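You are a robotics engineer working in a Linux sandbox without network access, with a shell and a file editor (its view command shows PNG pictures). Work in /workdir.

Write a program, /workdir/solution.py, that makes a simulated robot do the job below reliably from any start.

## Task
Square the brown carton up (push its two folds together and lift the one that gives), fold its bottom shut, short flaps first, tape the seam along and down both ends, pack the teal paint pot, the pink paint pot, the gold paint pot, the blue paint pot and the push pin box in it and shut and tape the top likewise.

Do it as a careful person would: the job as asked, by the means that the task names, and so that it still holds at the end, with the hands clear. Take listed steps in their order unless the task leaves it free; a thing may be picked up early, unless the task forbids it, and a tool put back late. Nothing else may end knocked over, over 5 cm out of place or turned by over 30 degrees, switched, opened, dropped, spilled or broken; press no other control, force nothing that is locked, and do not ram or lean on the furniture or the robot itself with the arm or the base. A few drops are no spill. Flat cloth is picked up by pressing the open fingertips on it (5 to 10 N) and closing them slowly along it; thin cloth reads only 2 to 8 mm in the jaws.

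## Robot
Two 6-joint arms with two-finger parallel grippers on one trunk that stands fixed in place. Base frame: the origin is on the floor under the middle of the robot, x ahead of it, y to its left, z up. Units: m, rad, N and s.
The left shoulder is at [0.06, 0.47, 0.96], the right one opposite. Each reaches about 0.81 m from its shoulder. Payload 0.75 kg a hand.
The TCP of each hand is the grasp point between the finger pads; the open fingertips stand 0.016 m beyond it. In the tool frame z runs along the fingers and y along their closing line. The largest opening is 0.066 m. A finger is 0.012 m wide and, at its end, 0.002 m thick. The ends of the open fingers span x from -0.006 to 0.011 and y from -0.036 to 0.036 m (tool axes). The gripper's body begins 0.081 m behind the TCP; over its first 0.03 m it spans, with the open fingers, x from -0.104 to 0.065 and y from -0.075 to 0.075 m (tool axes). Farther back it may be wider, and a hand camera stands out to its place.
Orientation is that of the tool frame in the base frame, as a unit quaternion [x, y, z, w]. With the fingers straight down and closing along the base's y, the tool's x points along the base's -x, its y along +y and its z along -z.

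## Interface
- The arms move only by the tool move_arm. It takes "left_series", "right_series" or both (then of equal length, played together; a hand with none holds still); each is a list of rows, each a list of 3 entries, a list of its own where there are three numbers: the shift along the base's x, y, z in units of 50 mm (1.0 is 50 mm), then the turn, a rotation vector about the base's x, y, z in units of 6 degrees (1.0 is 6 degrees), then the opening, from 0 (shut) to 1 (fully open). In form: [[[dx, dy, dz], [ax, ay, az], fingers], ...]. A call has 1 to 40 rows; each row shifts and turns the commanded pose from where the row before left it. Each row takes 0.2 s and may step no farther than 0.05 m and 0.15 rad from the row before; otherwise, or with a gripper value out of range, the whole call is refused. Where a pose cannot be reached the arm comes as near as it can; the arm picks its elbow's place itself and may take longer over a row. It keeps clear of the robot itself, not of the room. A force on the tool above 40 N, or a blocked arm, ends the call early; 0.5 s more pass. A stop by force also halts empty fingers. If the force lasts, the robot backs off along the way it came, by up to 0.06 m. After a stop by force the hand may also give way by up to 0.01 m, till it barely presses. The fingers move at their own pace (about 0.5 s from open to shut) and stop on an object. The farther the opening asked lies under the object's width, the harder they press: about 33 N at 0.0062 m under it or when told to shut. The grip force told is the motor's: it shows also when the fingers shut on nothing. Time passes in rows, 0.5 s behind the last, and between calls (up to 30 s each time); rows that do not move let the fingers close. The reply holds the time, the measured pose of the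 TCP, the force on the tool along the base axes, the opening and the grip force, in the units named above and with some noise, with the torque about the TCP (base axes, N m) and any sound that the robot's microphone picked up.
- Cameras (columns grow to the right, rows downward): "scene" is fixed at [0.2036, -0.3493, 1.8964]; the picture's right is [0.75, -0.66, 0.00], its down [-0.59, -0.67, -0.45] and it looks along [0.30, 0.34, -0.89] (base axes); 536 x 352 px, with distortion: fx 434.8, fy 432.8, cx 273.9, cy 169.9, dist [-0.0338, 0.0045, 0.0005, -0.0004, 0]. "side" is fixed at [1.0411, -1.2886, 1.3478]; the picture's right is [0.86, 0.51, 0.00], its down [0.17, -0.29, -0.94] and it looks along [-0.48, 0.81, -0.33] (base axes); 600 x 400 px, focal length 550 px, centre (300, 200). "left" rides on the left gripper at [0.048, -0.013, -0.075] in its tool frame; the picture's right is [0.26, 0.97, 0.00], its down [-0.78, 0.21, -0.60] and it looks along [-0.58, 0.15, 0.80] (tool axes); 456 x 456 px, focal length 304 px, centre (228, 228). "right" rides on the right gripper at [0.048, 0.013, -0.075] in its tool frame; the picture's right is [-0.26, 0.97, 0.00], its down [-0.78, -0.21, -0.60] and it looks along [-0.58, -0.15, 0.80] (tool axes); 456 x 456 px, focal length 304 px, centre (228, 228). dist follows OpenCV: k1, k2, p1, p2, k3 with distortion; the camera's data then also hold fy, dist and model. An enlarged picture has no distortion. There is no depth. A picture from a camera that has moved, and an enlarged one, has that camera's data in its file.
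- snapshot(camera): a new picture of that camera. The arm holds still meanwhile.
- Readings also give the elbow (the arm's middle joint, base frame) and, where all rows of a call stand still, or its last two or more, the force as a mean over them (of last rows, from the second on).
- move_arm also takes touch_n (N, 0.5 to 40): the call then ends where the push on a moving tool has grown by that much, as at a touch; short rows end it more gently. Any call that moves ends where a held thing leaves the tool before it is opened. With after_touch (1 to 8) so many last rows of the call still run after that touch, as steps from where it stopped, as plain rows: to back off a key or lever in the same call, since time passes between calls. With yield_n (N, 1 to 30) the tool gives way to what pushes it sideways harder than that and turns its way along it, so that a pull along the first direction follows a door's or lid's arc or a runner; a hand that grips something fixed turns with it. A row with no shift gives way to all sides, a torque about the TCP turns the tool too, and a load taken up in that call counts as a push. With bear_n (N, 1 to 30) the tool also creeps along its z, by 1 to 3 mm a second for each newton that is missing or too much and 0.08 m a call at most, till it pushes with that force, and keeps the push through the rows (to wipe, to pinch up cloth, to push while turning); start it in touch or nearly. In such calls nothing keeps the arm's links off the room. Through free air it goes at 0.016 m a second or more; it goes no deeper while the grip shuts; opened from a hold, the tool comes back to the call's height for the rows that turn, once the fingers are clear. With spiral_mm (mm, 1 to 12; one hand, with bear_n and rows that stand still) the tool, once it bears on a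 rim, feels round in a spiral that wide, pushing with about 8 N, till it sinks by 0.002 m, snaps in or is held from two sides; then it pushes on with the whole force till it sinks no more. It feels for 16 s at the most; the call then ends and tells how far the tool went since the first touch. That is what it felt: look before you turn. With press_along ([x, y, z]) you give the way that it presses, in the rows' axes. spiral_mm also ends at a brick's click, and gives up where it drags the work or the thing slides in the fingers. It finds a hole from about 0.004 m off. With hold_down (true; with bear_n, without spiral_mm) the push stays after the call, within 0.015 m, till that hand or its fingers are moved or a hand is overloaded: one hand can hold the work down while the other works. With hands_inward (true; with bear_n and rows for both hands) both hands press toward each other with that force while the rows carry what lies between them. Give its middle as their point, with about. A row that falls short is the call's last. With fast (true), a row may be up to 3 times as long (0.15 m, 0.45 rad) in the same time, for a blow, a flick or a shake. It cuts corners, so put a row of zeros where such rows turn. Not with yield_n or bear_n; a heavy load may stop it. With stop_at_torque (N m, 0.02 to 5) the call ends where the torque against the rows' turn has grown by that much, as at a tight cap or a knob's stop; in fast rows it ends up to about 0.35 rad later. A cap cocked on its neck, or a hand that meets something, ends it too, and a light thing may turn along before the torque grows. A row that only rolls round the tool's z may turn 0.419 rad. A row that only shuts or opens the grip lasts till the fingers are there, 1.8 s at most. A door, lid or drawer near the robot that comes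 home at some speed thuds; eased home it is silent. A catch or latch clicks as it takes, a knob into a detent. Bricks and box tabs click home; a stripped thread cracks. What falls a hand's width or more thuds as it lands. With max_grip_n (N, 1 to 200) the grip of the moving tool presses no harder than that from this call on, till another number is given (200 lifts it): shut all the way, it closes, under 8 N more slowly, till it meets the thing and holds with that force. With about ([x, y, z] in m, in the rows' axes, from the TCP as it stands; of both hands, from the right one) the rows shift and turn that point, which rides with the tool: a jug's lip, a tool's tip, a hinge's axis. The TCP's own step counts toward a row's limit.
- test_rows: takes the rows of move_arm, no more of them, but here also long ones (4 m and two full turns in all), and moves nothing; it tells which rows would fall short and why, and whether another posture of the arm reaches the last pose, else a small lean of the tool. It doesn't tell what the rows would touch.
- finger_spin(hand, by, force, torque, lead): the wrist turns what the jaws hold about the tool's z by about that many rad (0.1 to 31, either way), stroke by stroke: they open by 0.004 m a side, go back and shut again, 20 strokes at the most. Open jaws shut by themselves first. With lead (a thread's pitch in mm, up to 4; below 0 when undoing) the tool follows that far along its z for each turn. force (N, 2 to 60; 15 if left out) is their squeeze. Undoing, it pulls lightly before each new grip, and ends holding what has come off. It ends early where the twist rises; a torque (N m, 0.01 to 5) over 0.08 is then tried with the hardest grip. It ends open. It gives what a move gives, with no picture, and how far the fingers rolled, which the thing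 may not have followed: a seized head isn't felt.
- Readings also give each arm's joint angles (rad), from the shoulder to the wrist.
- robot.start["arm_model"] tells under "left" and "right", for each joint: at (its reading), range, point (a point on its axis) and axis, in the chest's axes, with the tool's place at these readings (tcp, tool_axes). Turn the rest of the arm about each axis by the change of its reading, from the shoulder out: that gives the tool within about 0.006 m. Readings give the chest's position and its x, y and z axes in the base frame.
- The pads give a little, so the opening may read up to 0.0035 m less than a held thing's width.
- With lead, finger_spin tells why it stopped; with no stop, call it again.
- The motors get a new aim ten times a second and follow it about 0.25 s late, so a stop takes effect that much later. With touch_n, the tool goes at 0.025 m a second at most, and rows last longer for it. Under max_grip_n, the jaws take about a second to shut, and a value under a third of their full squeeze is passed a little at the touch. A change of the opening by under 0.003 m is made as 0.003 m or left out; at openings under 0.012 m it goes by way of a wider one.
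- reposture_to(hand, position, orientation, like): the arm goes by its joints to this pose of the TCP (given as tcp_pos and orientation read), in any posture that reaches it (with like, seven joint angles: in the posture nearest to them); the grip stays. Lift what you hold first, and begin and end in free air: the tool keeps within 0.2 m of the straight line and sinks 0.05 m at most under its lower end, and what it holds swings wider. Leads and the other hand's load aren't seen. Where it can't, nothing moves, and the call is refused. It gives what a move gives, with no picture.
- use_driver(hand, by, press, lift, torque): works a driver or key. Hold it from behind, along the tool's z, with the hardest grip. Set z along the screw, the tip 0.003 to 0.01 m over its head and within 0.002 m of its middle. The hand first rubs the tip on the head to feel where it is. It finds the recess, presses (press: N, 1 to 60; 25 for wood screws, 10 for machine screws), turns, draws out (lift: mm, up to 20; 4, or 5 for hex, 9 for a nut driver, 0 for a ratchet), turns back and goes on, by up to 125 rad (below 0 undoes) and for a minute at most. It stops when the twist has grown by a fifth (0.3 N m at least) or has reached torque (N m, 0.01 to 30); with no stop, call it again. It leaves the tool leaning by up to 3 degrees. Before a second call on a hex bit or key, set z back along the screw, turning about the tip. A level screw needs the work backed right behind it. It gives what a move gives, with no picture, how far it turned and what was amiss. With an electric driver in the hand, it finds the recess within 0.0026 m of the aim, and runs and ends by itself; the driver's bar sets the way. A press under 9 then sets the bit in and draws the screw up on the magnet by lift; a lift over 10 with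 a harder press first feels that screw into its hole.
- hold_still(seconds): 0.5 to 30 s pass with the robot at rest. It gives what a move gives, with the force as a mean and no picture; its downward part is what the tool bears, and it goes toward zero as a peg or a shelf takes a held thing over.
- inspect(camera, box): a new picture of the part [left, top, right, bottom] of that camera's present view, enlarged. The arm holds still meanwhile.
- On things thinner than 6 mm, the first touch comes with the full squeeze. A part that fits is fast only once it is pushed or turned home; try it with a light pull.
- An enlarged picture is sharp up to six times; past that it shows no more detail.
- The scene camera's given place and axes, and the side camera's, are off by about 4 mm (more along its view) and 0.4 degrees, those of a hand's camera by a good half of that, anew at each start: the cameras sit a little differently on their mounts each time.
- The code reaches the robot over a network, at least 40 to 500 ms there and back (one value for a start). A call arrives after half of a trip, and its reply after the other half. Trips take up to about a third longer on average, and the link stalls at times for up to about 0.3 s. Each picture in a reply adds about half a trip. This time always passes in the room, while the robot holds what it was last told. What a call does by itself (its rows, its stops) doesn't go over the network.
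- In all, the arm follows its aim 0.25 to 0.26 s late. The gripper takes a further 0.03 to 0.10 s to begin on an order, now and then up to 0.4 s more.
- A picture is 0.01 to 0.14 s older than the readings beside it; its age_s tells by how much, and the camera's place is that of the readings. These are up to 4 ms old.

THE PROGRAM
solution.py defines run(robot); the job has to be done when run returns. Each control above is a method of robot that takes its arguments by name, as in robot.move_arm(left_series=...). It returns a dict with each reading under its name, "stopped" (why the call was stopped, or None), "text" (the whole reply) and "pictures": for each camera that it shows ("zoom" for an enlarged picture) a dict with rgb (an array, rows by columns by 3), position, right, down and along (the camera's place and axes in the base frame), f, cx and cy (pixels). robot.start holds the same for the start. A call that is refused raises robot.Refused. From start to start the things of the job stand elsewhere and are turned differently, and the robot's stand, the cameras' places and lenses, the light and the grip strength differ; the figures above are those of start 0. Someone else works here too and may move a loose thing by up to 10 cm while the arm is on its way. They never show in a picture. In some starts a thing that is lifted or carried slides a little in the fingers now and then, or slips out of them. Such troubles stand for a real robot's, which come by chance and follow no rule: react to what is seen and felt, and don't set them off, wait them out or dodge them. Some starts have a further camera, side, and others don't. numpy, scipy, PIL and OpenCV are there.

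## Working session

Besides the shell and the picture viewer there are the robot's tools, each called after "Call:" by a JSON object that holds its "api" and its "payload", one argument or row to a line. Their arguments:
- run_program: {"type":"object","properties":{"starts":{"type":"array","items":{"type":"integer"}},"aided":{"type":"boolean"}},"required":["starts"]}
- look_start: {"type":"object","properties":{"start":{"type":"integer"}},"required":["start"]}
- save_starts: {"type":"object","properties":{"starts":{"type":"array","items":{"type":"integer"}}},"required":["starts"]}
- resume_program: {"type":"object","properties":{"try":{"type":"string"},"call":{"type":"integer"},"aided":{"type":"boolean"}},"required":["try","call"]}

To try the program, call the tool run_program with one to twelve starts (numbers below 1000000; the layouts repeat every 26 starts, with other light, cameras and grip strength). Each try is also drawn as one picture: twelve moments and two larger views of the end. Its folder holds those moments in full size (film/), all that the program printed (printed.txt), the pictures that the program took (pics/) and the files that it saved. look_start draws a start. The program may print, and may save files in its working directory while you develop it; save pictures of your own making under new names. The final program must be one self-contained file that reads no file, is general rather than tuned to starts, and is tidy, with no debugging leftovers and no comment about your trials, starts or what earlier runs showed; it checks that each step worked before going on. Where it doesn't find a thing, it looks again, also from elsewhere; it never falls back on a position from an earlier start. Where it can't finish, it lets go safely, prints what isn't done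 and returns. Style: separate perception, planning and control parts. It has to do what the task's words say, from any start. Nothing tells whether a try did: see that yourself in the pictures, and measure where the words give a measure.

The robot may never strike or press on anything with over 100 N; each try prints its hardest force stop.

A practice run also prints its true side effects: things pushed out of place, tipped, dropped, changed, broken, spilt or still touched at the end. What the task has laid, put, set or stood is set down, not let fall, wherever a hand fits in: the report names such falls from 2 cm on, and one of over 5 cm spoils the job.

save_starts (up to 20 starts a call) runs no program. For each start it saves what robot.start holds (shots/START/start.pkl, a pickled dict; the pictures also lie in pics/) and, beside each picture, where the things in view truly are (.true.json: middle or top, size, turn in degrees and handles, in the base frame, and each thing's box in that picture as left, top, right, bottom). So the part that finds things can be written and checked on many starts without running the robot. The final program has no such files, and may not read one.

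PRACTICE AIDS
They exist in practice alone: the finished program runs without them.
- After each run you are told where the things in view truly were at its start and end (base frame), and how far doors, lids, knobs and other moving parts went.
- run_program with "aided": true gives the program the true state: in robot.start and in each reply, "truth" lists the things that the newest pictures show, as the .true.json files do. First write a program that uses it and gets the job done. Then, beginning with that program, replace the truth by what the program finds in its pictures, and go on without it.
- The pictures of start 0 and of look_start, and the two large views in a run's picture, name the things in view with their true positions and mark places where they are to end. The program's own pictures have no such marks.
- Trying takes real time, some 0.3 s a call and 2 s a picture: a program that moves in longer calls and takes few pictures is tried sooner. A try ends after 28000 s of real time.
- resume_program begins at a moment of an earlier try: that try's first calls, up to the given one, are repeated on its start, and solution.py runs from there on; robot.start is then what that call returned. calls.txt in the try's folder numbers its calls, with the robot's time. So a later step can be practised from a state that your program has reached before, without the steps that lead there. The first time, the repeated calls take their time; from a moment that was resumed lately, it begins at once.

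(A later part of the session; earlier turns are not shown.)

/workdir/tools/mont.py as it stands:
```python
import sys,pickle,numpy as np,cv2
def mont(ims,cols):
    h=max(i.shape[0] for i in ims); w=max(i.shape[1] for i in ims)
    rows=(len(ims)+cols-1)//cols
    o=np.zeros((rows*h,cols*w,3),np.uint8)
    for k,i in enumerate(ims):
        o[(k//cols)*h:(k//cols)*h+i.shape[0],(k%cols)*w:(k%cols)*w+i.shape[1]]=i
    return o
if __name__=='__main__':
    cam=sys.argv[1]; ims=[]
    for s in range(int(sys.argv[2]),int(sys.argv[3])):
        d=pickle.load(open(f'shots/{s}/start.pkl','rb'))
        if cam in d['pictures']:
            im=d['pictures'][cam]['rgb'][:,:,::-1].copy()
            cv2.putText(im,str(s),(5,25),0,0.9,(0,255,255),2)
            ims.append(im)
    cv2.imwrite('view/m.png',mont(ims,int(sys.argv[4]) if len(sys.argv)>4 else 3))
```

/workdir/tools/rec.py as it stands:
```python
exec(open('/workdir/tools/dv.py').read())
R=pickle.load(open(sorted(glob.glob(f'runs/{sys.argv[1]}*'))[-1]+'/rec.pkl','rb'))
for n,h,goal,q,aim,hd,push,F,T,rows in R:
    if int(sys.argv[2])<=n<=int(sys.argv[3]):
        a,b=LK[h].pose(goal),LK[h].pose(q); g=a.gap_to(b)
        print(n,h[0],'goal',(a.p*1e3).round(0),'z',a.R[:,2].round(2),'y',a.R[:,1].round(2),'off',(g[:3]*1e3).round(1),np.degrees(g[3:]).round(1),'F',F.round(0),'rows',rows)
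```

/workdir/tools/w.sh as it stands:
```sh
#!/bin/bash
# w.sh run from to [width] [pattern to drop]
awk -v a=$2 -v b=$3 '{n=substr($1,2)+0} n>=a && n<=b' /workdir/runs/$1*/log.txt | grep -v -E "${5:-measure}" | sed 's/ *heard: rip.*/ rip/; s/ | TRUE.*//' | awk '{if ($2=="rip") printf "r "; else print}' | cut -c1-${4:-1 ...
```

```bash
cd /workdir; cat src/g_control.py src/d_finding.py
```

```text
# ======================================================================================
# Control: moving the arms and taking pictures
# ======================================================================================

FRICTION = vec(0.0052, 0.0108, 0.0075, 0.0022, 0.0017, 0.006)     # how far each joint trails its command
SOFTNESS = vec(0.010, 0.005, 0.005, 0.017, 0.012, 0.02)           # how far each joint gives, in rad per N m
ROW_SHIFT, ROW_TURN = 0.05, rad(6)
NO_PUSH = np.zeros(3)


class Blocked(Trouble):
    """A move ended early."""


def camera_pose(picture):
    return Pose(picture["position"], np.column_stack([picture["right"], picture["down"], picture["along"]]))


class Arm:
    """One arm: its readings, what it was last told, and how to tell it so that it gets where it should.

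    `push` is the force that it is to exert at the point `contact` of the tool. `held` names what it holds and `hold`
    is that thing's pose in the tool frame; the balls `load` fill it, and its `weight` hangs at the point `centre`.
    """

    def __init__(self, hand, start):
        self.hand = hand
        self.nominal = self.linkage = Linkage(hand)
        self.read(start)
        self.mount = self.reading.inverse() @ camera_pose(start["pictures"][hand])
        self.opening = min(self.width, FULL_OPENING)
        self.unload()
        self.rest()

    def unload(self):
        self.held, self.hold, self.load = None, None, NO_LOAD
        self.weight, self.centre, self.contact = 0.0, np.zeros(3), UP * FINGERTIP

    def take_up(self, name, hold):
        self.held, self.hold, self.load = name, hold, filling(Thing(name, hold).boxes())
        if name == GUN:
            self.weight, self.centre, self.contact = GUN_WEIGHT, hold(GUN_CENTRE), hold(ROLLER)

    def check_hold(self):
        if not fits_in(self.held, self.width):
            raise Trouble(f"the {self.held} is not in the {self.hand} hand")

    def read(self, reply):
        side, self.angles = -1 if self.hand == "left" else 1, list(reply[self.hand + "_joint angles"])
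        self.q = np.delete(self.angles, 2) * (side, 1, 1, side, 1, side)
        self.reading = Pose(reply[self.hand + "_tcp_pos"], Rotation.from_quat(reply[self.hand + "_orientation"]).as_matrix())
        self.width, self.force = reply[self.hand + "_width"], vec(*reply[self.hand + "_wrist_force"])

    def rest(self):
        """Makes the arm's present place its goal."""
        self.goal, self.driven = self.q, self.q
        self.heading, self.bias, self.push = np.zeros(6), np.zeros(6), NO_PUSH
        self.aim = self.aims_for([self.q], NO_PUSH)[0]

    @property
    def pose(self):
        return self.linkage.pose(self.q)

    @property
    def target(self):
        return self.linkage.pose(self.goal)

    @property
    def balls(self):
        return self.linkage.balls(self.q, self.width, self.load)

    def missing(self, way):
        """How far the point of contact trails its goal along a way, and the force that would make up for that."""
        lag = (self.target(self.contact) - self.pose(self.contact)) @ unit(way)
        return lag, lag / (SOFTNESS @ self.linkage.torques(self.goal, unit(way), self.target(self.contact)) ** 2)

    def aims_for(self, track, push):
        """The poses to command along a joint track while the push changes evenly, allowing for sag and friction."""
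        aims = []
        for self.goal, self.push in zip(track, np.linspace(self.push, push, len(track) + 1)[1:]):
            tool = self.nominal.pose(self.goal)
            torques = (self.nominal.torques(self.goal, self.push, tool(self.contact))
                       + self.nominal.torques(self.goal, UP * self.weight, tool(self.centre)))
            driven = self.goal + SOFTNESS * torques
            self.heading, self.driven = np.clip(self.heading + (driven - self.driven) / 0.003, -1, 1), driven
            aims.append(self.nominal.pose(driven - self.nominal.sag(self.goal) + FRICTION * self.heading + self.bias))
        return aims

    def rows_for(self, aims):
        rows = []
        for aim in aims:
            gap, self.aim = self.aim.gap_to(aim), aim
            rows.append([(gap[:3] / ROW_SHIFT).tolist(), (gap[3:] / ROW_TURN).tolist(), self.opening / FULL_OPENING])
        return rows


class Rig:
    """The robot's two arms and its cameras."""

    def __init__(self, robot):
        self.robot, self.sounds = robot, []
        self.arms = {hand: Arm(hand, robot.start) for hand in HANDS}
        self.left, self.right = (self.arms[hand] for hand in HANDS)
        self.scene, self.scene_error, self.gains = robot.start["pictures"]["scene"], np.zeros(6), {}

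    def other(self, arm):
        return self.left if arm is self.right else self.right

    def call(self, name, **arguments):
        try:
            reply = getattr(self.robot, name)(**arguments)
        except self.robot.Refused as refusal:
            raise Trouble(f"{name} was refused: {refusal}")
        for arm in self.arms.values():
            if arm.hand + "_tcp_pos" in reply:
                arm.read(reply)
        self.sounds += [line for line in reply["text"].splitlines() if line.startswith("heard")]
        return reply

    def anchor(self):
        """Makes the robot's aims known, at the start and after a stop, by sending the arms to where they are."""
        for arm in self.arms.values():
            arm.rest()
            self.call("reposture_to", hand=arm.hand, position=arm.aim.p.tolist(), like=arm.angles,
                      orientation=Rotation.from_matrix(arm.aim.R).as_quat().tolist())

    def play(self, tracks, pushes=None, **options):
        """Plays joint tracks of equal length, one for each arm that moves, ending with the given pushes."""
        aims = {arm: [arm.aim] + arm.aims_for(track, (pushes or {}).get(arm, arm.push)) for arm, track in tracks.items()}
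        rows = {arm: [] for arm in aims}
        for i in range(1, len(next(iter(aims.values())))):
            gaps = {arm: poses[i - 1].gap_to(poses[i]) for arm, poses in aims.items()}
            parts = max(len(between(poses[i - 1], poses[i], 0.048, 0.145)) for poses in aims.values())
            for arm, poses in aims.items():
                rows[arm] += arm.rows_for([poses[i - 1].moved(gaps[arm] * (k + 1) / parts) for k in range(parts)])
        for first in range(0, len(next(iter(rows.values()))), 40):
            reply = self.call("move_arm", **{arm.hand + "_series": r[first:first + 40] for arm, r in rows.items()}, **options)
            short = [f"{key}: {value}" for key, value in reply.items() if "out of reach" in key]
            if reply["stopped"] or short:
                self.anchor()
                raise Blocked(reply["stopped"] or short[0])

    def follow(self, ways, step=0.015, step_angle=0.08, pushes=None):
        """Moves arms together on straight ways through their poses, of which each has equally many."""
        ways = {arm: [arm.target] + list(poses) for arm, poses in ways.items()}
        fine = {arm: [] for arm in ways}
        for i in range(1, len(next(iter(ways.values())))):
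            parts = max(len(between(poses[i - 1], poses[i], step, step_angle)) for poses in ways.values())
            for arm, poses in ways.items():
                gap = poses[i - 1].gap_to(poses[i])
                fine[arm] += [poses[i - 1].moved(gap * (k + 1) / parts) for k in range(parts)]
        tracks = {arm: arm.linkage.joints(poses) for arm, poses in fine.items()}
        for arm, track in tracks.items():
            if not (joint_margin(track).min() > -0.035 and np.abs(np.diff([arm.goal, *track], axis=0)).max() < 2.5):
                raise Trouble(f"the {arm.hand} arm cannot follow that way")
        self.play(tracks, pushes)

    def shift(self, arm, by, step=0.015):
        self.follow({arm: [arm.target.shifted(by)]}, step)

    def press(self, pushes, rows=4):
        """Changes the arms' pushes where they stand."""
        self.play({arm: [arm.goal] * rows for arm in pushes}, pushes)

    def bear(self, pushes, farthest=0.03):
        """Lets arms go on along their pushes until they truly exert them. Gives how far each went."""
        starts = {arm: arm.target.p for arm in pushes}
        self.press(pushes)
        for _ in range(8):
            ahead = {arm: max((arm.pose.p - arm.target.p) @ unit(push), 0) for arm, push in pushes.items()}
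            if max(ahead.values()) < 0.0015:
                break
            if any(np.linalg.norm(arm.target.p - start) > farthest for arm, start in starts.items()):
                raise Trouble("a hand met nothing to press on")
            self.follow({arm: [arm.target.shifted(unit(push) * ahead[arm])] for arm, push in pushes.items()}, 0.005)
        return {arm: arm.target.p - start for arm, start in starts.items()}

    def touch_down(self, arm):
        """Lowers a hand by small steps until it trails them, as it has met something, and rests it there."""
        free, force = arm.missing(-UP)[0], arm.force[2]
        for _ in range(14):
            self.shift(arm, -UP * 0.002)
            lag = arm.missing(-UP)[0]
            if lag > max(free, 0) + 0.003 or lag > free + 0.001 and arm.force[2] > force + 18:
                return self.follow({arm: [arm.target.shifted(UP * lag)]}, pushes={arm: -UP})
        raise Trouble("a hand met nothing to rest on")

    def drive(self, poses, ways, most):
        """Moves arms to poses against a resistance, pushing along some ways as hard as it takes. Gives the worst lag."""
        forces = {arm: np.linalg.norm(arm.push) for arm in poses}
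        self.follow({arm: [pose] for arm, pose in poses.items()}, 0.006, pushes={arm: unit(ways[arm]) * forces[arm] for arm in poses})
        for _ in range(4):
            lacks = {arm: arm.missing(ways[arm]) for arm in poses}
            worst = max(abs(lag) for lag, _ in lacks.values())
            changed = {arm: np.clip(forces[arm] + 0.8 * lack, 0, most) for arm, (_, lack) in lacks.items()}
            if worst < 0.0035 or all(abs(changed[arm] - forces[arm]) < 0.5 for arm in poses):
                break
            forces = changed
            self.press({arm: unit(ways[arm]) * forces[arm] for arm in poses}, 3)
        return worst

    def settle(self, *arms, within=0.0015):
        """Corrects arms in free air until they are where they were sent."""
        for _ in range(3):
            gaps = {arm: arm.pose.gap_to(arm.target) * (1, 1, 1, 0.1, 0.1, 0.1) for arm in arms}
            off = [arm for arm in arms if np.abs(gaps[arm]).max() > within]
            if not off:
                return
            for arm in off:
                error = arm.goal - arm.q
                arm.bias = np.clip(arm.bias + error * (error * arm.heading > 0), -0.03, 0.03)
                arm.heading = np.where(np.abs(error) > 0.002, np.sign(error), arm.heading)
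            self.play({arm: [arm.goal] for arm in off})

    def grip(self, openings, force=200):
        """Opens or shuts grippers where they stand."""
        for arm, opening in openings.items():
            arm.opening = opening
        self.play({arm: [arm.goal] * 2 for arm in openings}, max_grip_n=force)

    def wait(self, seconds):
        self.call("hold_still", seconds=seconds)

    def view(self, camera, picture, pose):
        """A view in true colours, with the parts of the robot that may hide things in it."""
        middles, radii = (np.concatenate(part) for part in zip(*(arm.linkage.balls(arm.q, arm.width) for arm in self.arms.values())))
        apart = np.linalg.norm(middles - pose.p, axis=1) > radii + 0.012
        hiding = middles[apart], radii[apart]
        if self.gains.get(camera) is None:
            self.gains[camera] = white_balance(View(picture, pose, hiding))
        return View(picture, pose, hiding, 1.0 if self.gains[camera] is None else self.gains[camera], 0.004 * (camera in HANDS))

    def hand_view(self, arm):
        picture = self.call("snapshot", camera=arm.hand)["pictures"][arm.hand]
        return self.view(arm.hand, picture, arm.pose @ arm.mount.moved(arm.linkage.camera_error))

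    def scene_view(self, middle=None, radius=0.0):
        """The scene camera's whole picture, or an enlarged part round a point."""
        whole = View(self.scene, camera_pose(self.scene).moved(self.scene_error))
        low, high = np.zeros(2), whole.size
        if middle is not None:
            pixel, depth = whole.project(middle)
            reach = max(radius * whole.focal / depth, 30)
            low, high = np.clip(pixel - reach, 0, whole.size - 40), np.clip(pixel + reach, 40, whole.size)
        picture = self.call("inspect", camera="scene", box=[int(v) for v in (*low, *high)])["pictures"]["zoom"]
        return self.view("scene", picture, camera_pose(picture).moved(self.scene_error))


# ======================================================================================
# Perception: finding and measuring things
# ======================================================================================

def level_grid(low, high, z, cell):
    x, y = np.meshgrid(*(np.arange(a, b + cell / 2, cell) for a, b in zip(low, high)), indexing="ij")
    return np.stack([x, y, np.full_like(x, z)], -1)


def white_balance(view):
    """The gains that give the table top its true colour in a camera's pictures, if this one shows enough of it."""
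    points = level_grid((0.3, -0.5), (0.7, 0.5), USUAL_TABLE, 0.01)
    rgb = view.colours_at(view.project(points)[0])
    hue, saturation, brightness = np.moveaxis(cv2.cvtColor(rgb, cv2.COLOR_RGB2HSV), -1, 0)
    bluish = view.shows(points) & (np.abs(hue - 210) < 40) & (saturation > 0.04) & (saturation < 0.55) & (brightness > 0.25)
    return TABLE_RGB / np.median(rgb[bluish], 0) if bluish.sum() > 60 else None


def best_match(view, thing, middle, reach, angles):
    """The thing, slid to within reach (x, y) of a middle and turned by one of the angles, that best matches a picture.

    Also gives how well the poorest of its colours matches, from 0 to 1.
    """
    thing = thing.slid(*(middle - thing.pose.p[:2]), 0)
    boxes = Boxes(thing.boxes())
    z = np.mean([box.pose.p[2] + np.abs(box.pose.R[2]) @ box.half / 2 for box in boxes.list if box.colour])
    size = (np.linalg.norm(boxes.p - thing.pose.p, axis=1) + np.linalg.norm(boxes.half, axis=1)).max()
    cell = max(0.003, size / 45)
    edge = cell * math.ceil(size / cell + 6)
    patch, field = (level_grid(middle - half, middle + half, z, cell) for half in (edge, edge + reach))
    rgb = view.colours_at(view.project(field)[0])
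    likes = {colour: likeness(rgb, colour) for colour in {box.colour for box in boxes.list} - {None}}
    trials = []
    for angle in angles:
        boxes = Boxes(thing.slid(0, 0, angle).boxes())
        hits = boxes.pierced(view.pose.p, patch)
        anything = np.isfinite(hits.min(-1))
        matches = []
        for colour, like in likes.items():
            inside = anything & np.array([box.colour == colour for box in boxes.list])[hits.argmin(-1)]
            rim = (cv2.dilate(np.uint8(inside), np.ones((9, 9), np.uint8)) > 0) & ~anything
            stencil = np.float32(inside / max(inside.sum(), 1) - rim / max(rim.sum(), 1))
            matches.append(cv2.matchTemplate(like, stencil, cv2.TM_CCORR))
        total = sum(matches)
        at = np.unravel_index(total.argmax(), total.shape)
        trials.append((total[at], thing.slid(*(cell * vec(*at) - reach), angle), min(float(match[at]) for match in matches)))
    return max(trials, key=lambda trial: trial[0])[1:]


def locate(view, thing, middle, reach, angles):
    """Like best_match; the search is repeated close by, as a thing's look depends on its place."""
    thing, _ = best_match(view, thing, vec(*middle), vec(*reach), angles)
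    thing, _ = best_match(view, thing, thing.pose.p[:2], vec(0.06, 0.06), vec(*angles) - angles[len(angles) // 2])
    return best_match(view, thing, thing.pose.p[:2], vec(0.02, 0.02), (0, -0.04, 0.04)[:len(angles)])


def measure(views, thing, around, slips, corner=0.0, flaps=None):
    """Fits a thing to pictures. The last three tell how far its pose, its corner and some of its flaps may be off.

    Gives the thing and its Fit. The boxes `around` may hide parts of it.
    """
    flaps = flaps or {}
    plain = [Box(box.name, box.pose, box.half, None, box.drum) for box in around]
    parts = [np.ones(len(slips)), [corner] * (corner > 0), list(flaps.values())] + [[view.wobble] * 3 * (view.wobble > 0) for view in views]

    def varied(x):
        shares, bend, folds, *turns = np.split(x, np.cumsum([len(part) for part in parts])[:-1])
        pose = thing.pose.moved(shares @ slips)
        cameras = [view.pose.turned(by) if len(by) else view.pose for view, by in zip(views, turns)]
        if thing.name != CARTON:
            return thing.changed(pose), cameras
        return thing.changed(pose, thing.corner + bend.sum(), {flap: thing.flaps[flap] + by for flap, by in zip(flaps, folds)}), cameras

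    def model(x):
        moved, cameras = varied(x)
        return Boxes(moved.boxes() + plain), cameras

    spread = np.concatenate(parts)
    fit = Fit(views, model, np.zeros(len(spread)), spread)
    return varied(fit.x)[0], fit


def bare_table(view, spots):
    """Which of some spots have table top all round them."""
    points = spots[:, None] + level_grid((-0.04, -0.04), (0.04, 0.04), 0, 0.01).reshape(-1, 3)
    like = likeness(view.colours_at(view.project(points)[0]), "table")
    return (like * view.shows(points)).mean(1) > 0.75


def tape_shown(view, points, across):
    """Which of some points on the carton have tape on both sides: it is redder than the card farther out, or gleams."""
    row = points[:, None] + np.outer(np.add.outer((-0.01, 0.01, -0.045, 0.045), (-0.004, 0, 0.004)), across)
    rgb = view.colours_at(view.project(row)[0]).reshape(-1, 4, 3, 3).mean(2)
    redness, brightness = rgb[..., 0] - rgb[..., 1], rgb.max(-1)
    redder = redness[:, :2] > redness[:, 2:].mean(1, keepdims=True) * 1.25
    gleams = brightness[:, :2] > brightness[:, 2:].max(1, keepdims=True) * 1.15
    return view.shows(row).all(1) & (redder | gleams).all(1)


def calibrate(carton, table, scene, shots):
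    """Fits the flat carton, the table's height and the errors of the scene camera and of both arms to pictures.

    Each shot is a hand's view with that hand, its joint readings and the camera's pose in the tool frame.
    """
    front = carton.wall_frame("front")

    def parts(x):
        return flat_carton(*x[:4]), x[3], x[4:10], {"left": Linkage("left", x[10:25]), "right": Linkage("right", x[25:40])}

    def model(x):
        flat, _, scene_error, linkages = parts(x)
        cameras = [linkages[hand].pose(q) @ mount.moved(linkages[hand].camera_error) for _, hand, q, mount in shots]
        return Boxes(flat.boxes()), [scene.pose.moved(scene_error)] + cameras

    fit = Fit([scene] + [shot[0] for shot in shots], model, np.r_[front.p[:2], front.yaw, table, np.zeros(36)],
              np.r_[0.012, 0.012, 0.03, 0.01, [0.004] * 3, [0.007] * 3, Linkage.DOUBT, Linkage.DOUBT], rounds=11)
    return parts(fit.x), fit
```

```bash
cd /workdir; cat tools/z.py; python3 tools/z.py 128_start5 'fit_42[5-7]*.png' 3 1; ls runs/128_start5/fit_42*; cat src/c_vision.py
```

```text
import sys; sys.path.insert(0,'tools')
from mont import mont
import cv2,glob
# usage: z.py run pattern cols [scale] [from] [to]
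run=sorted(glob.glob(f'runs/{sys.argv[1]}*'))[-1]
f=sorted(glob.glob(run+'/'+sys.argv[2]))
sc=float(sys.argv[4]) if len(sys.argv)>4 else 1
if len(sys.argv)>6: f=f[int(sys.argv[5]):int(sys.argv[6])]
elif len(sys.argv)>5: f=f[int(sys.argv[5]):]
print([x.split('/')[-1] for x in f])
ims=[]
for x in f:
    im=cv2.resize(cv2.imread(x),None,fx=sc,fy=sc,interpolation=cv2.INTER_AREA)
    cv2.putText(im,x.split('/')[-1][:-4],(3,14),0,0.5,(0,255,255),1)
    ims.append(im)
import numpy as np
if not ims: ims=[np.zeros((20,20,3),"uint8")]
cv2.imwrite('view/m.png',mont(ims,int(sys.argv[3])))
[]


# ======================================================================================
# Perception: pictures, and fitting models to their edges
# ======================================================================================

TABLE_RGB = vec(0.505, 0.563, 0.636)
DARK = 0.13                         # darker pixels tell nothing
COLOURS = {  # hue, how far it may stray, least and most saturation, least brightness
    "card": (33, 14, 0.24, 0.85, 0.10), "tape": (29, 12, 0.53, 1.0, 0.15), "red": (2, 12, 0.40, 1.0, 0.18),
    "hub": (3, 12, 0.42, 1.0, 0.18), "teal": (183, 16, 0.45, 1.0, 0.25), "pink": (330, 20, 0.33, 1.0, 0.30),
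    "gold": (47, 13, 0.50, 1.0, 0.35), "blue": (214, 14, 0.47, 1.0, 0.25), "purple": (275, 38, 0.14, 1.0, 0.12),
    "table": (213, 25, 0.11, 0.42, 0.15), "print": (35, 30, 0.0, 0.9, 0.15), "paper": (0, 200, -1, 0.11, 0.3)}


def likeness(rgb, colour):
    """How much pixels (RGB, 0 to 1) look like a named colour, from 0 to 1."""
    hue, stray, palest, deepest, darkest = COLOURS[colour]
    hsv = cv2.cvtColor(np.float32(rgb).reshape(-1, 1, 3), cv2.COLOR_RGB2HSV).reshape(rgb.shape)
    off = np.abs((hsv[..., 0] - hue + 180) % 360 - 180)
    margins = ((stray - off) / 6, (hsv[..., 1] - palest) / 0.08, (deepest - hsv[..., 1]) / 0.08 + (deepest == 1),
               (hsv[..., 2] - darkest) / 0.05)
    like = np.clip(np.minimum.reduce(margins) + 0.5, 0, 1)
    return np.maximum(like, likeness(rgb, "paper")) if colour == "print" else like


class View:
    """A picture with its camera (x right, y down, z ahead), and the balls of the robot that hide parts of it.

    `wobble` tells how far the camera may be turned from the pose that is given.
    """

    def __init__(self, picture, pose, hiding=(np.zeros((0, 3)), np.zeros(0)), gain=1.0, wobble=0.0):
        self.rgb = cv2.GaussianBlur(np.float32(picture["rgb"] / 255 * gain), (0, 0), 0.8)
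        self.pose, self.hiding, self.wobble = pose, hiding, wobble
        self.focal, self.centre = picture["f"], vec(picture["cx"], picture["cy"]) - 0.5
        self.size = vec(*self.rgb.shape[1::-1])

    def project(self, points, pose=None):
        """Pixel places and depths."""
        local = (pose or self.pose).inverse()(points)
        return self.centre + self.focal * local[..., :2] / np.maximum(local[..., 2:], 1e-4), local[..., 2]

    def rays(self, pixels, pose=None):
        flat = (np.asarray(pixels, float) - self.centre) / self.focal
        return np.concatenate([flat, np.ones_like(flat[..., :1])], -1) @ (pose or self.pose).R.T

    def at_height(self, pixels, z):
        rays = self.rays(pixels)
        return self.pose.p + rays * (z - self.pose.p[2]) / rays[..., 2:]

    def colours_at(self, pixels):
        grid = np.float32(pixels).reshape(-1, pixels.shape[-2], 2)
        return cv2.remap(self.rgb, grid, None, cv2.INTER_LINEAR).reshape(pixels.shape[:-1] + (3,))

    def shows(self, points, pose=None, border=3):
        """Which points lie in the picture and are not hidden by the robot."""
        pixels, depth = self.project(points, pose)
        seen = (depth > 0.02) & np.all((pixels > border) & (pixels < self.size - 1 - border), -1)
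        way, balls = self.rays(pixels) * depth[..., None], self.hiding[0] - self.pose.p
        length = np.linalg.norm(way, axis=-1, keepdims=True)
        along = (way / length) @ balls.T
        aside = (balls ** 2).sum(-1) - along ** 2
        return seen & ~np.any((along > 0) & (along < length) & (aside < self.hiding[1] ** 2), -1)


def prism_edges(corners):
    """The edges of a prism of half height 1 over a polygon: their ends and the normals of the faces beside them."""
    following = np.roll(corners, -1, 0)
    sides = np.c_[following[:, 1] - corners[:, 1], corners[:, 0] - following[:, 0], np.zeros(len(corners))]
    edges = []
    for a, b, side, before in zip(corners, following, sides, np.roll(sides, 1, 0)):
        edges += [((*a, z), (*b, z), side, UP * z) for z in (-1, 1)] + [((*a, -1), (*a, 1), side, before)]
    return np.array(edges, float).transpose(1, 0, 2)


CUBOID_EDGES = prism_edges(np.array([(1, 1), (-1, 1), (-1, -1), (1, -1)]))
DRUM_EDGES = prism_edges(np.array([(math.cos(a), math.sin(a)) for a in np.arange(32) * np.pi / 16]))


class Outline:
    """Points on the visible outlines of coloured boxes, each with the way out of its box in the picture."""

    def __init__(self, view, camera, boxes, spacing=9.0):
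        found = [self.of_box(view, camera, box, spacing) + (i,) for i, box in enumerate(boxes.list) if box.colour]
        local, along = (np.vstack([f[k] for f in found]) for k in (0, 1))
        index = np.concatenate([np.full(len(f[0]), f[2]) for f in found])
        points = np.einsum("nij,nj->ni", boxes.R[index], local) + boxes.p[index]
        outward = np.cross(along, points - camera.p)
        outward *= np.sign(np.einsum("ni,ni->n", outward, points - boxes.p[index]))[:, None]
        normal = (outward @ camera.R)[:, :2]
        normal /= np.linalg.norm(normal, axis=1, keepdims=True) + 1e-12
        pixels, depth = view.project(points, camera)
        hidden = boxes.pierced(camera.p, points)
        hidden[np.arange(len(index)), index] = np.inf
        keep = view.shows(points, camera) & ((1 - hidden.min(1)) * depth < 0.001)
        beyond = boxes.pierced(camera.p, camera.p + view.rays(pixels + 2.5 * normal, camera) * depth[:, None])
        behind, step = beyond.argmin(1), (beyond.min(1) - 1) * depth
        colours = np.array([box.colour or "" for box in boxes.list])
        inner = np.isfinite(step) & (colours[behind] == colours[index])
        faces = np.einsum("bij,bj->bi", boxes.R, np.eye(3)[boxes.half.argmin(1)])
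        flush = np.abs(np.einsum("ni,ni->n", faces[behind], faces[index])) > 0.9
        keep &= ~(inner & flush & (step < 0.012))
        keep &= view.colours_at(pixels + 3 * normal).max(-1) > DARK
        self.local, self.index, self.normal, self.inner = local[keep], index[keep], normal[keep], inner[keep]
        self.pixels, self.depth, self.colour = pixels[keep], depth[keep], colours[index[keep]]

    @staticmethod
    def of_box(view, camera, box, spacing):
        a, b, one, other = DRUM_EDGES if box.drum else CUBOID_EDGES
        eye = box.pose.inverse()(camera.p) / box.half
        rim = (((eye - a) * one).sum(1) > 0) != (((eye - a) * other).sum(1) > 0)
        a, b = a[rim] * box.half, b[rim] * box.half
        step = max(spacing * np.linalg.norm(box.pose.p - camera.p) / view.focal, 0.003)
        counts = np.maximum(np.round(np.linalg.norm(b - a, axis=1) / step).astype(int), int(box.drum))
        edge = np.repeat(np.arange(len(a)), counts)
        share = (np.arange(len(edge)) - np.repeat(np.cumsum(counts) - counts, counts) + 0.5) / counts[edge]
        return a[edge] + (b - a)[edge] * share[:, None], (b - a)[edge] @ box.pose.R.T

    def points(self, boxes):
        return np.einsum("nij,nj->ni", boxes.R[self.index], self.local) + boxes.p[self.index]

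    def search(self, view, reach):
        """The likeliest edge within `reach` pixels of each point: how far outward it lies, and how clear it is."""
        offsets = np.arange(-math.ceil(reach.max()) - 4, math.ceil(reach.max()) + 5)
        along = self.normal[:, ::-1] * (-1, 1)
        line = self.pixels[:, None] + offsets[:, None] * self.normal[:, None]
        profile = sum(view.colours_at(line + k * along[:, None]) for k in (-2, 0, 2)) / 3
        like = np.zeros(profile.shape[:2])
        for colour in set(self.colour):
            like[self.colour == colour] = likeness(profile[self.colour == colour], colour)
        change = np.linalg.norm(profile[:, 2:] - profile[:, :-2], axis=-1)[:, 2:-2]
        inside, outside = like[:, :-6], like[:, 6:]
        brightness = profile.max(-1)
        fits = np.where(self.inner[:, None], inside * outside, inside * (1 - outside) * (brightness[:, 6:] > DARK))
        clear = fits * np.minimum(change / (0.25 * brightness[:, 3:-3] + 0.02), 1 + change)
        offsets = offsets[3:-3]
        inside_picture = np.all((line[:, 3:-3] > 3) & (line[:, 3:-3] < view.size - 4), -1)
        peak = (change[:, 1:-1] >= change[:, :-2]) & (change[:, 1:-1] > change[:, 2:]) & inside_picture[:, 1:-1]
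        near = np.exp(-(offsets[1:-1] / reach[:, None]) ** 2) * (np.abs(offsets[1:-1]) <= reach[:, None])
        score = peak * clear[:, 1:-1] * near
        rows, best = np.arange(len(score)), score.argmax(1) + 1
        low, top, high = (change[rows, best + k] for k in (-1, 0, 1))
        shift = np.clip(0.5 * (high - low) / (2 * top - low - high + 1e-9), -0.5, 0.5)
        return offsets[best] + shift, np.minimum(clear[rows, best], 1) * (score.max(1) > 0.05)


class Fit:
    """The numbers of a model that make its outline lie on the edges in some views.

    `model(x)` gives the boxes and the pose of each view's camera; `spread` tells how far each number may be off.
    """

    def __init__(self, views, model, guess, spread, rounds=7):
        guess, spread = np.array(guess, float), np.array(spread, float)
        self.x, doubt = guess.copy(), np.diag(spread ** 2)
        for _ in range(rounds):
            slopes, offsets, clear, widths, grain, inner = self.measure(views, model, spread, doubt)
            self.seen = len(offsets)
            step = np.zeros(len(guess))
            for narrowing in (1.0, 0.6, 0.35, 0.2, 0.12, 0.0):
                scale = np.maximum(widths * narrowing, 0.8 * grain)
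                weight = clear * np.where(inner, 0.3, 1) / (1 + ((offsets - slopes @ step) / scale) ** 2) ** 2 / scale ** 2
                self.knowledge = slopes.T @ (slopes * weight[:, None]) / 6
                step = np.linalg.solve(self.knowledge + np.diag(spread ** -2.0),
                                       slopes.T @ (weight * offsets) / 6 + (guess - self.x) / spread ** 2)
            self.x += step
            self.doubt = np.linalg.inv(self.knowledge + np.diag(spread ** -2.0))
            doubt = doubt * 0.3 + self.doubt
        close = (np.abs(offsets - slopes @ step) < 2 * grain) & (clear > 0.15)
        self.matched = int(close.sum())
        self.share = float(close[~inner].sum() / max((~inner).sum(), 1))

    def measure(self, views, model, spread, doubt):
        boxes, cameras = model(self.x)
        nudged = [model(self.x + nudge) for nudge in np.diag(spread * 1e-3)]
        columns = [(np.zeros((0, len(spread))), *np.zeros((4, 0)), np.zeros(0, bool))]
        for k, view in enumerate(views):
            outline = Outline(view, cameras[k], boxes)
            if not len(outline.index):
                continue
            moved = np.array([view.project(outline.points(b), c[k])[0] - outline.pixels for b, c in nudged])
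            slopes = np.einsum("pni,ni->np", moved, outline.normal) / (spread * 1e-3)
            grain = np.clip(0.001 * view.focal / outline.depth, 1, 8)
            widths = np.clip(np.sqrt(np.einsum("np,pq,nq->n", slopes, doubt, slopes)), 1.5 * grain, 35)
            columns.append((slopes, *outline.search(view, 2 * widths + 1), widths, grain, outline.inner))
        return (np.concatenate(column) for column in zip(*columns))ls: cannot access 'runs/128_start5/fit_42*': No such file or directory
```

View /workdir/view/m.png

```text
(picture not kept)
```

```bash
cd /workdir; ls runs/128_start5 | head -30; ls runs/128_start5/pics | wc -l; ls runs/128_start5/pics | tail -5; cat dev/all.py; df -h /workdir | tail -1
```

```text
calls.txt
cp_bottom_259.pkl
cp_btaped_358.pkl
cp_over_387.pkl
cp_square_133.pkl
cp_surveyed_34.pkl
film
film.png
log.txt
pics
printed.txt
rec.pkl
solution.py
ts_351.pkl
ts_353.pkl
ts_355.pkl
ts_357.pkl
390
688_zoom.png
690_zoom.json
690_zoom.png
696_zoom.json
696_zoom.png
RESUME=None
def trial(job):
    DRAW[0]=0
    all_steps(job)
/dev/vda        252G  3.8G   78G   5% /
```

```bash
cd /workdir; python3 tools/z.py 128_start5 'pics/42[2-7]*.png' 4 0.9
```

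```text
[]
```

View /workdir/view/m.png

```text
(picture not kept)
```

```bash
cd /workdir; ls runs/128_start5/pics | grep png | tr '\n' ' ' | cut -c900-2000
```

```text
t.png 275_zoom.png 295_left.png 296_right.png 297_zoom.png 299_right.png 318_left.png 319_zoom.png 323_left.png 324_zoom.png 328_left.png 329_zoom.png 346_left.png 347_zoom.png 352_left.png 353_zoom.png 368_zoom.png 373_zoom.png 383_zoom.png 390_right.png 393_zoom.png 394_zoom.png 396_left.png 398_zoom.png 401_right.png 403_zoom.png 406_left.png 407_right.png 408_zoom.png 430_left.png 431_right.png 432_zoom.png 438_left.png 439_right.png 440_zoom.png 456_left.png 457_right.png 458_zoom.png 461_left.png 469_left.png 471_left.png 472_zoom.png 474_zoom.png 476_left.png 477_zoom.png 479_zoom.png 481_left.png 482_zoom.png 485_zoom.png 487_left.png 488_zoom.png 490_zoom.png 492_left.png 493_zoom.png 495_zoom.png 500_zoom.png 509_left.png 517_left.png 519_left.png 520_zoom.png 522_zoom.png 524_left.png 525_zoom.png 527_zoom.png 530_left.png 531_zoom.png 533_zoom.png 535_left.png 536_zoom.png 538_zoom.png 540_left.png 541_zoom.png 543_zoom.png 548_zoom.png 557_left.png 566_left.png 568_left.png 569_zoom.png 571_zoom.png 573_left.png 574_zoom.png 576_zoom.png 579_left.png 580_zoom.png 582_zoom
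```

```bash
cd /workdir; python3 tools/z.py 128_start5 'pics/47[1-4]*.png' 3 0.9
```

```text
['471_left.png', '472_zoom.png', '474_zoom.png']
```

View /workdir/view/m.png

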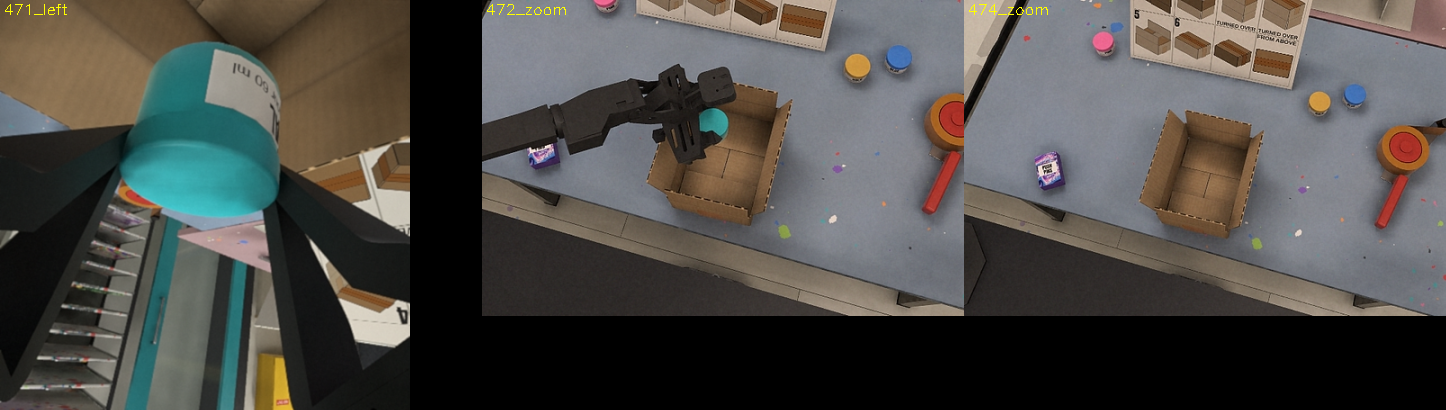

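```bash
cd /workdir; tools/w.sh 128_start1 248 349 170; grep -A22 FAILED runs/128_start1/log.txt | cut -c1-150
```

```text
#248 done: folding the bottom shut cpu 11
#248 == checkpoint bottom
#248 > take_gun 
#268 gun taken 19.1 | hold -53.4 -11.1 -16.3 rot 7.8 -41.3 -2.0 EST -55.0 -18.0 -19.0 rot 0.0 -42.0 0.0
#268 > tape_stroke 
#272 gun seen None | hold -57.3 -17.4 -29.6 rot 8.0 -40.8 -2.2 EST -57.1 -16.9 -24.0 rot 2.9 -39.8 -0.3
#284 > set_roller   
#285      tape 131 -0 -67 19 | T 134 4 -67 psi 0 C 427 -54 -28 sw 1.0/-0.4 grip 16/15
#286      tape 130 0 -67 19 | T 134 4 -67 psi 0 C 427 -54 -28 sw 1.0/-0.4 grip 16/16
#287      tape 103 4 -61 19 | T 121 4 -63 psi -2 C 427 -54 -28 sw 0.4/-0.4 grip 20/20
r #288      tape 118 1 -43 19 | T 123 -0 -46 psi -4 C 427 -54 -28 sw 0.5/-0.2 grip 15/15
r #289      tape 120 -0 -30 19 | T 122 -1 -33 psi -4 C 427 -54 -28 sw 0.6/-0.2 grip 14/14
r #290      tape 121 1 -14 20 | T 121 -1 -17 psi -4 C 427 -54 -28 sw 0.6/0.1 grip 14/15
#291      tape 121 1 -6 20 | T 122 2 -10 psi -5 C 427 -54 -28 sw 1.1/0.2 grip 15/14
#291 > set_roller   
#292      tape 133 0 2 19 | T 140 8 1 psi -1 C 427 -54 -28 sw 3.0/0.1 grip 14/14
#293      tape 87 2 16 19 | T 93 6 15 psi -2 C 427 -54 -28 sw 2.1/-0.1 grip 16/16
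r #294      tape 90 4 12 19 | T 90 1 12 psi -1 C 427 -54 -28 sw 0.9/0.3 grip 16/17
r #295      tape 69 1 11 19 | T 67 -2 12 psi 0 C 427 -54 -28 sw -0.0/-0.1 grip 14/15
#296      tape 54 0 10 19 | T 51 -0 12 psi -0 C 427 -54 -28 sw -0.0/-0.1 grip 15/14
r #301 gun seen None | hold -58.2 -19.3 -27.7 rot 3.7 -37.7 -1.8 EST -59.2 -16.0 -25.7 rot 4.6 -37.7 -2.5
#309     heard: snap 
#310 > set_roller   
#315      tape 84 4 22 19 | T 76 14 25 psi 2 C 443 13 -35 sw 3.0/0.2 grip 19/17
#316      tape 85 4 23 19 | T 76 14 25 psi 2 C 443 13 -35 sw 3.0/0.2 grip 19/17
r #317      tape 82 7 8 19 | T 73 9 11 psi 3 C 443 13 -35 sw 0.3/0.2 grip 22/20
r #318      tape 63 4 12 19 | T 53 9 12 psi 3 C 443 13 -35 sw 0.2/-0.2 grip 21/18
r #319      tape 47 3 12 19 | T 37 7 12 psi 2 C 443 13 -35 sw 0.3/0.0 grip 19/16
r #320      tape 33 3 12 19 | T 21 5 12 psi 2 C 443 13 -35 sw 0.1/0.1 grip 18/17
r #321      tape 17 2 12 19 | T 6 4 12 psi 2 C 443 13 -35 sw -0.2/-0.3 grip 18/17
r #322      tape 3 1 12 19 | T -8 4 11 psi 1 C 443 13 -35 sw -0.2/-0.4 grip 18/16
r #323      tape -14 2 12 19 | T -24 4 12 psi 0 C 443 13 -35 sw -0.0/-0.3 grip 18/17
r #324      tape -30 2 11 19 | T -42 6 12 psi -0 C 443 13 -35 sw -0.0/-0.1 grip 19/17
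r #325      tape -47 2 13 19 | T -57 3 12 psi -1 C 443 13 -35 sw -0.1/0.0 grip 18/16
r #326      tape -63 1 11 19 | T -73 5 12 psi -1 C 442 13 -35 sw -0.2/-0.3 grip 19/16
r #327      tape -79 2 12 19 | T -89 1 12 psi -2 C 443 13 -35 sw -0.8/-0.3 grip 19/17
#328      tape -97 3 12 19 | T -102 3 7 psi -3 C 438 17 -35 sw -0.8/-0.2 grip 19/17
#329      tape -91 3 22 19 | T -100 6 21 psi -4 C 443 12 -35 sw -0.2/0.2 grip 20/17
#329 trouble with taping the seam: the right arm cannot follow that way
#329 > back_off 
#333      tape -111 8 60 19 | T -98 6 61 psi -4 C 443 12 -35 sw -0.3/0.6 grip 19/18
#333 > put_back right
#334     heard: snap 
#335 gun seen None | hold -56.1 -10.5 -19.4 rot 2.0 -41.2 2.9 EST -54.7 -17.2 -17.8 rot 0.4 -42.2 1.2
#335 FAILED taping the bottom Traceback (most recent call last):
#335 > back_off 
#339 > put_back right
#341 gun seen None | hold -55.8 -11.9 -18.9 rot 2.2 -41.3 2.7 EST -54.2 -17.4 -17.2 rot 1.3 -41.3 1.0
#349 end, cpu 24.7 TRUE 
#335 FAILED taping the bottom Traceback (most recent call last):
  File "solution.py", line 1746, in persist
    attempt()
    ~~~~~~~^^
  File "solution.py", line 2371, in attempt
    self.tape_stroke()
    ~~~~~~~~~~~~~~~~^^
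  File "solution.py", line 2512, in g
    r = f(self, *a, **k)
  File "solution.py", line 2342, in tape_stroke
    self.tip_gun(seam, hanging @ GUN_DROOP)
    ~~~~~~~~~~~~^^^^^^^^^^^^^^^^^^^^^^^^^^^
  File "solution.py", line 2304, in tip_gun
    self.rig.follow({arm: rest}, 0.012)
    ~~~~~~~~~~~~~~~^^^^^^^^^^^^^^^^^^^^
  File "solution.py", line 2512, in g
    r = f(self, *a, **k)
  File "solution.py", line 1442, in follow
    raise Trouble(f"the {arm.hand} arm cannot follow that way")
<run_path>.Trouble: the right arm cannot follow that way

During handling of the above exception, another exception occurred:
```

```bash
cd /workdir; awk '{n=substr($1,2)+0} n>=296 && n<=315' runs/128_start1/log.txt | cut -c1-260; sed -n 296,316p runs/128_start1/calls.txt | tr '\n' ';'; python3 tools/rec.py 128_start1 295 316; ls runs/128_start1/pics | grep png | tail -22 | tr '\n' ' '
```

```text
#296      tape 54 0 10 19 | T 51 -0 12 psi -0 C 427 -54 -28 sw -0.0/-0.1 grip 15/14
#298     heard: rip 
#301    measure share 0.75 of 124 EST tape gun 514.7 -97.8 1066.1 yaw -34.8 TRUE ([0.516, -0.101, 1.067], -43.0, 90, True)
#301 gun seen None | hold -58.2 -19.3 -27.7 rot 3.7 -37.7 -1.8 EST -59.2 -16.0 -25.7 rot 4.6 -37.7 -2.5
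#307    measure share 0.59 of 157 EST corner 89.2 bB=90 fT=2 fB=90 lT=-2 lB=90 rB=90 front 392.7 -117.2 864.7 yaw -27.5 | TRUE bB=90 fB=90 lB=90 lW=89 rB=90 rW=89 front ([0.391, -0.122, 0.864], -28.0, 90)
#307    measure share 0.59 of 157 EST corner 89.2 bB=90 fT=2 fB=90 lT=-2 lB=90 rB=90 front 392.7 -117.2 864.7 yaw -27.5 | TRUE bB=90 fB=90 lB=90 lW=89 rB=90 rW=89 front ([0.391, -0.122, 0.864], -28.0, 90)
#309     heard: snap 
#310    measure share 0.01 of 125 EST corner 89.2 bB=90 fT=2 fB=90 lT=-2 lB=90 rB=90 front 393.3 -117.5 864.7 yaw -27.1 | TRUE  front ([0.399, -0.05, 0.864], -35.0, 90)
#310    measure share 0.98 of 124 EST corner 89.2 bB=90 fT=2 fB=90 lT=-2 lB=90 rB=90 front 401.3 -45.5 864.7 yaw -34.4 | TRUE  front ([0.399, -0.05, 0.864], -35.0, 90)
#310 > set_roller    | TRUE 
#315      tape 84 4 22 19 | T 76 14 25 psi 2 C 443 13 -35 sw 3.0/0.2 grip 19/17
296 564.1 s move_arm;297 565.5 s move_arm;298 566.8 s move_arm;299 569.9 s move_arm;300 570.1 s snapshot;301 570.3 s inspect;302 579.2 s move_arm;303 583.1 s move_arm;304 585.1 s move_arm;305 586.6 s move_arm;306 586.7 s snapshot;307 586.9 s inspect;308 593.8 s move_arm;309 599.3 s move_arm;310 599.4 s inspect;311 608.6 s move_arm;312 617.3 s move_arm;313 626.0 s move_arm;314 634.7 s move_arm;315 635.9 s move_arm;316 636.8 s move_arm;295 r goal [ 524.  -78. 1117.] z [ 0.38  0.66 -0.65] y [-0.89  0.46 -0.05] off [ 3.  -0.5 -1. ] [ 0.2  0.6 -0.2] F [10.  4.  8.] rows 3
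296 r goal [ 509.  -70. 1117.] z [ 0.38  0.65 -0.65] y [-0.89  0.46 -0.06] off [ 2.8 -1.  -1.9] [ 0.2  0.6 -0.3] F [10.  5.  7.] rows 3
297 l goal [371. -23. 927.] z [ 0.35 -0.22 -0.91] y [-0.46 -0.89  0.04] off [ 1.9 -0.3 -0.3] [-0.   0.1  0.6] F [-1.  2. -3.] rows 4
298 l goal [355. -15. 963.] z [ 0.34 -0.22 -0.91] y [-0.46 -0.89  0.04] off [ 2.   0.4 -4.9] [0.6 0.3 0.5] F [ 4. -8. -1.] rows 3
299 l goal [ 364.  -45. 1116.] z [ 0.85 -0.22 -0.47] y [-0.18 -0.97  0.14] off [-0.9  0.1 -3. ] [ 0.4 -0.3 -0.1] F [ 2.  1. -4.] rows 12
302 l goal [461.  10. 983.] z [-0.03 -0.67 -0.74] y [-0.64  0.58 -0.5 ] off [150.  368.7 -38.1] [ 63.8 -26.2 -20.4] F [-2.  1.  1.] rows 40
303 l goal [461.  10. 983.] z [-0.03 -0.67 -0.74] y [-0.64  0.58 -0.5 ] off [-0.5  1.3 -0.4] [-0.2 -0.2 -0. ] F [-7.  7. -2.] rows 16
304 l goal [462.  10. 933.] z [-0.03 -0.67 -0.74] y [-0.64  0.58 -0.5 ] off [-2.3  1.5 -0.5] [-0.3 -0.  -0.4] F [ 1. -0.  3.] rows 7
305 l goal [462.  10. 933.] z [-0.03 -0.67 -0.74] y [-0.64  0.58 -0.5 ] off [-1.8  1.3 -1.6] [-0.3 -0.2 -0.5] F [ 2.  0. 24.] rows 4
308 l goal [ 305.  615. 1051.] z [ 0.03 -0.03 -1.  ] y [-0.    1.   -0.03] off [-2.   0.7 -0.6] [ 0.1  0.1 -0.3] F [6. 2. 3.] rows 26
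309 r goal [ 292. -621. 1050.] z [-0.06 -0.01 -1.  ] y [-0.05  1.   -0.01] off [ 2.8 -0.7 -0.4] [-0.1  0.1  0.3] F [ 7. -2. -1.] rows 24
311 r goal [ 552.  -30. 1127.] z [ 0.51  0.57 -0.65] y [-0.79  0.61 -0.08] off [-194.4 -448.9  -59. ] [-16.9  37.5 -36.7] F [-5. -1. -8.] rows 40
312 r goal [ 552.  -30. 1127.] z [ 0.51  0.57 -0.65] y [-0.79  0.61 -0.08] off [-128.2 -303.9  -41.9] [-11.6  25.6 -24.8] F [-7. -3. -8.] rows 40
313 r goal [ 552.  -30. 1127.] z [ 0.51  0.57 -0.65] y [-0.79  0.61 -0.08] off [ -64.1 -157.5  -21.1] [ -6.4  12.7 -12.6] F [-6. -5. -7.] rows 40
314 r goal [ 552.  -30. 1127.] z [ 0.51  0.57 -0.65] y [-0.79  0.61 -0.08] off [ -0.8 -10.1  -0.1] [-0.3  0.8 -1.1] F [-13. -10. -12.] rows 40
315 r goal [ 552.  -30. 1127.] z [ 0.51  0.57 -0.65] y [-0.79  0.61 -0.08] off [4.5 0.8 2.6] [ 0.  -0.3 -0.1] F [-14. -12. -11.] rows 3
316 r goal [ 552.  -30. 1127.] z [ 0.51  0.57 -0.65] y [-0.79  0.61 -0.08] off [4.4 0.7 3.3] [ 0.1 -0.3 -0.1] F [-13. -12. -12.] rows 1
260_left.png 261_zoom.png 263_left.png 265_zoom.png 283_left.png 284_right.png 285_zoom.png 288_right.png 310_left.png 311_zoom.png 314_left.png 315_zoom.png 322_left.png 323_zoom.png 340_left.png 341_zoom.png 347_left.png 348_zoom.png 351_zoom.png 378_zoom.png 384_zoom.png 390_right.png 
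```

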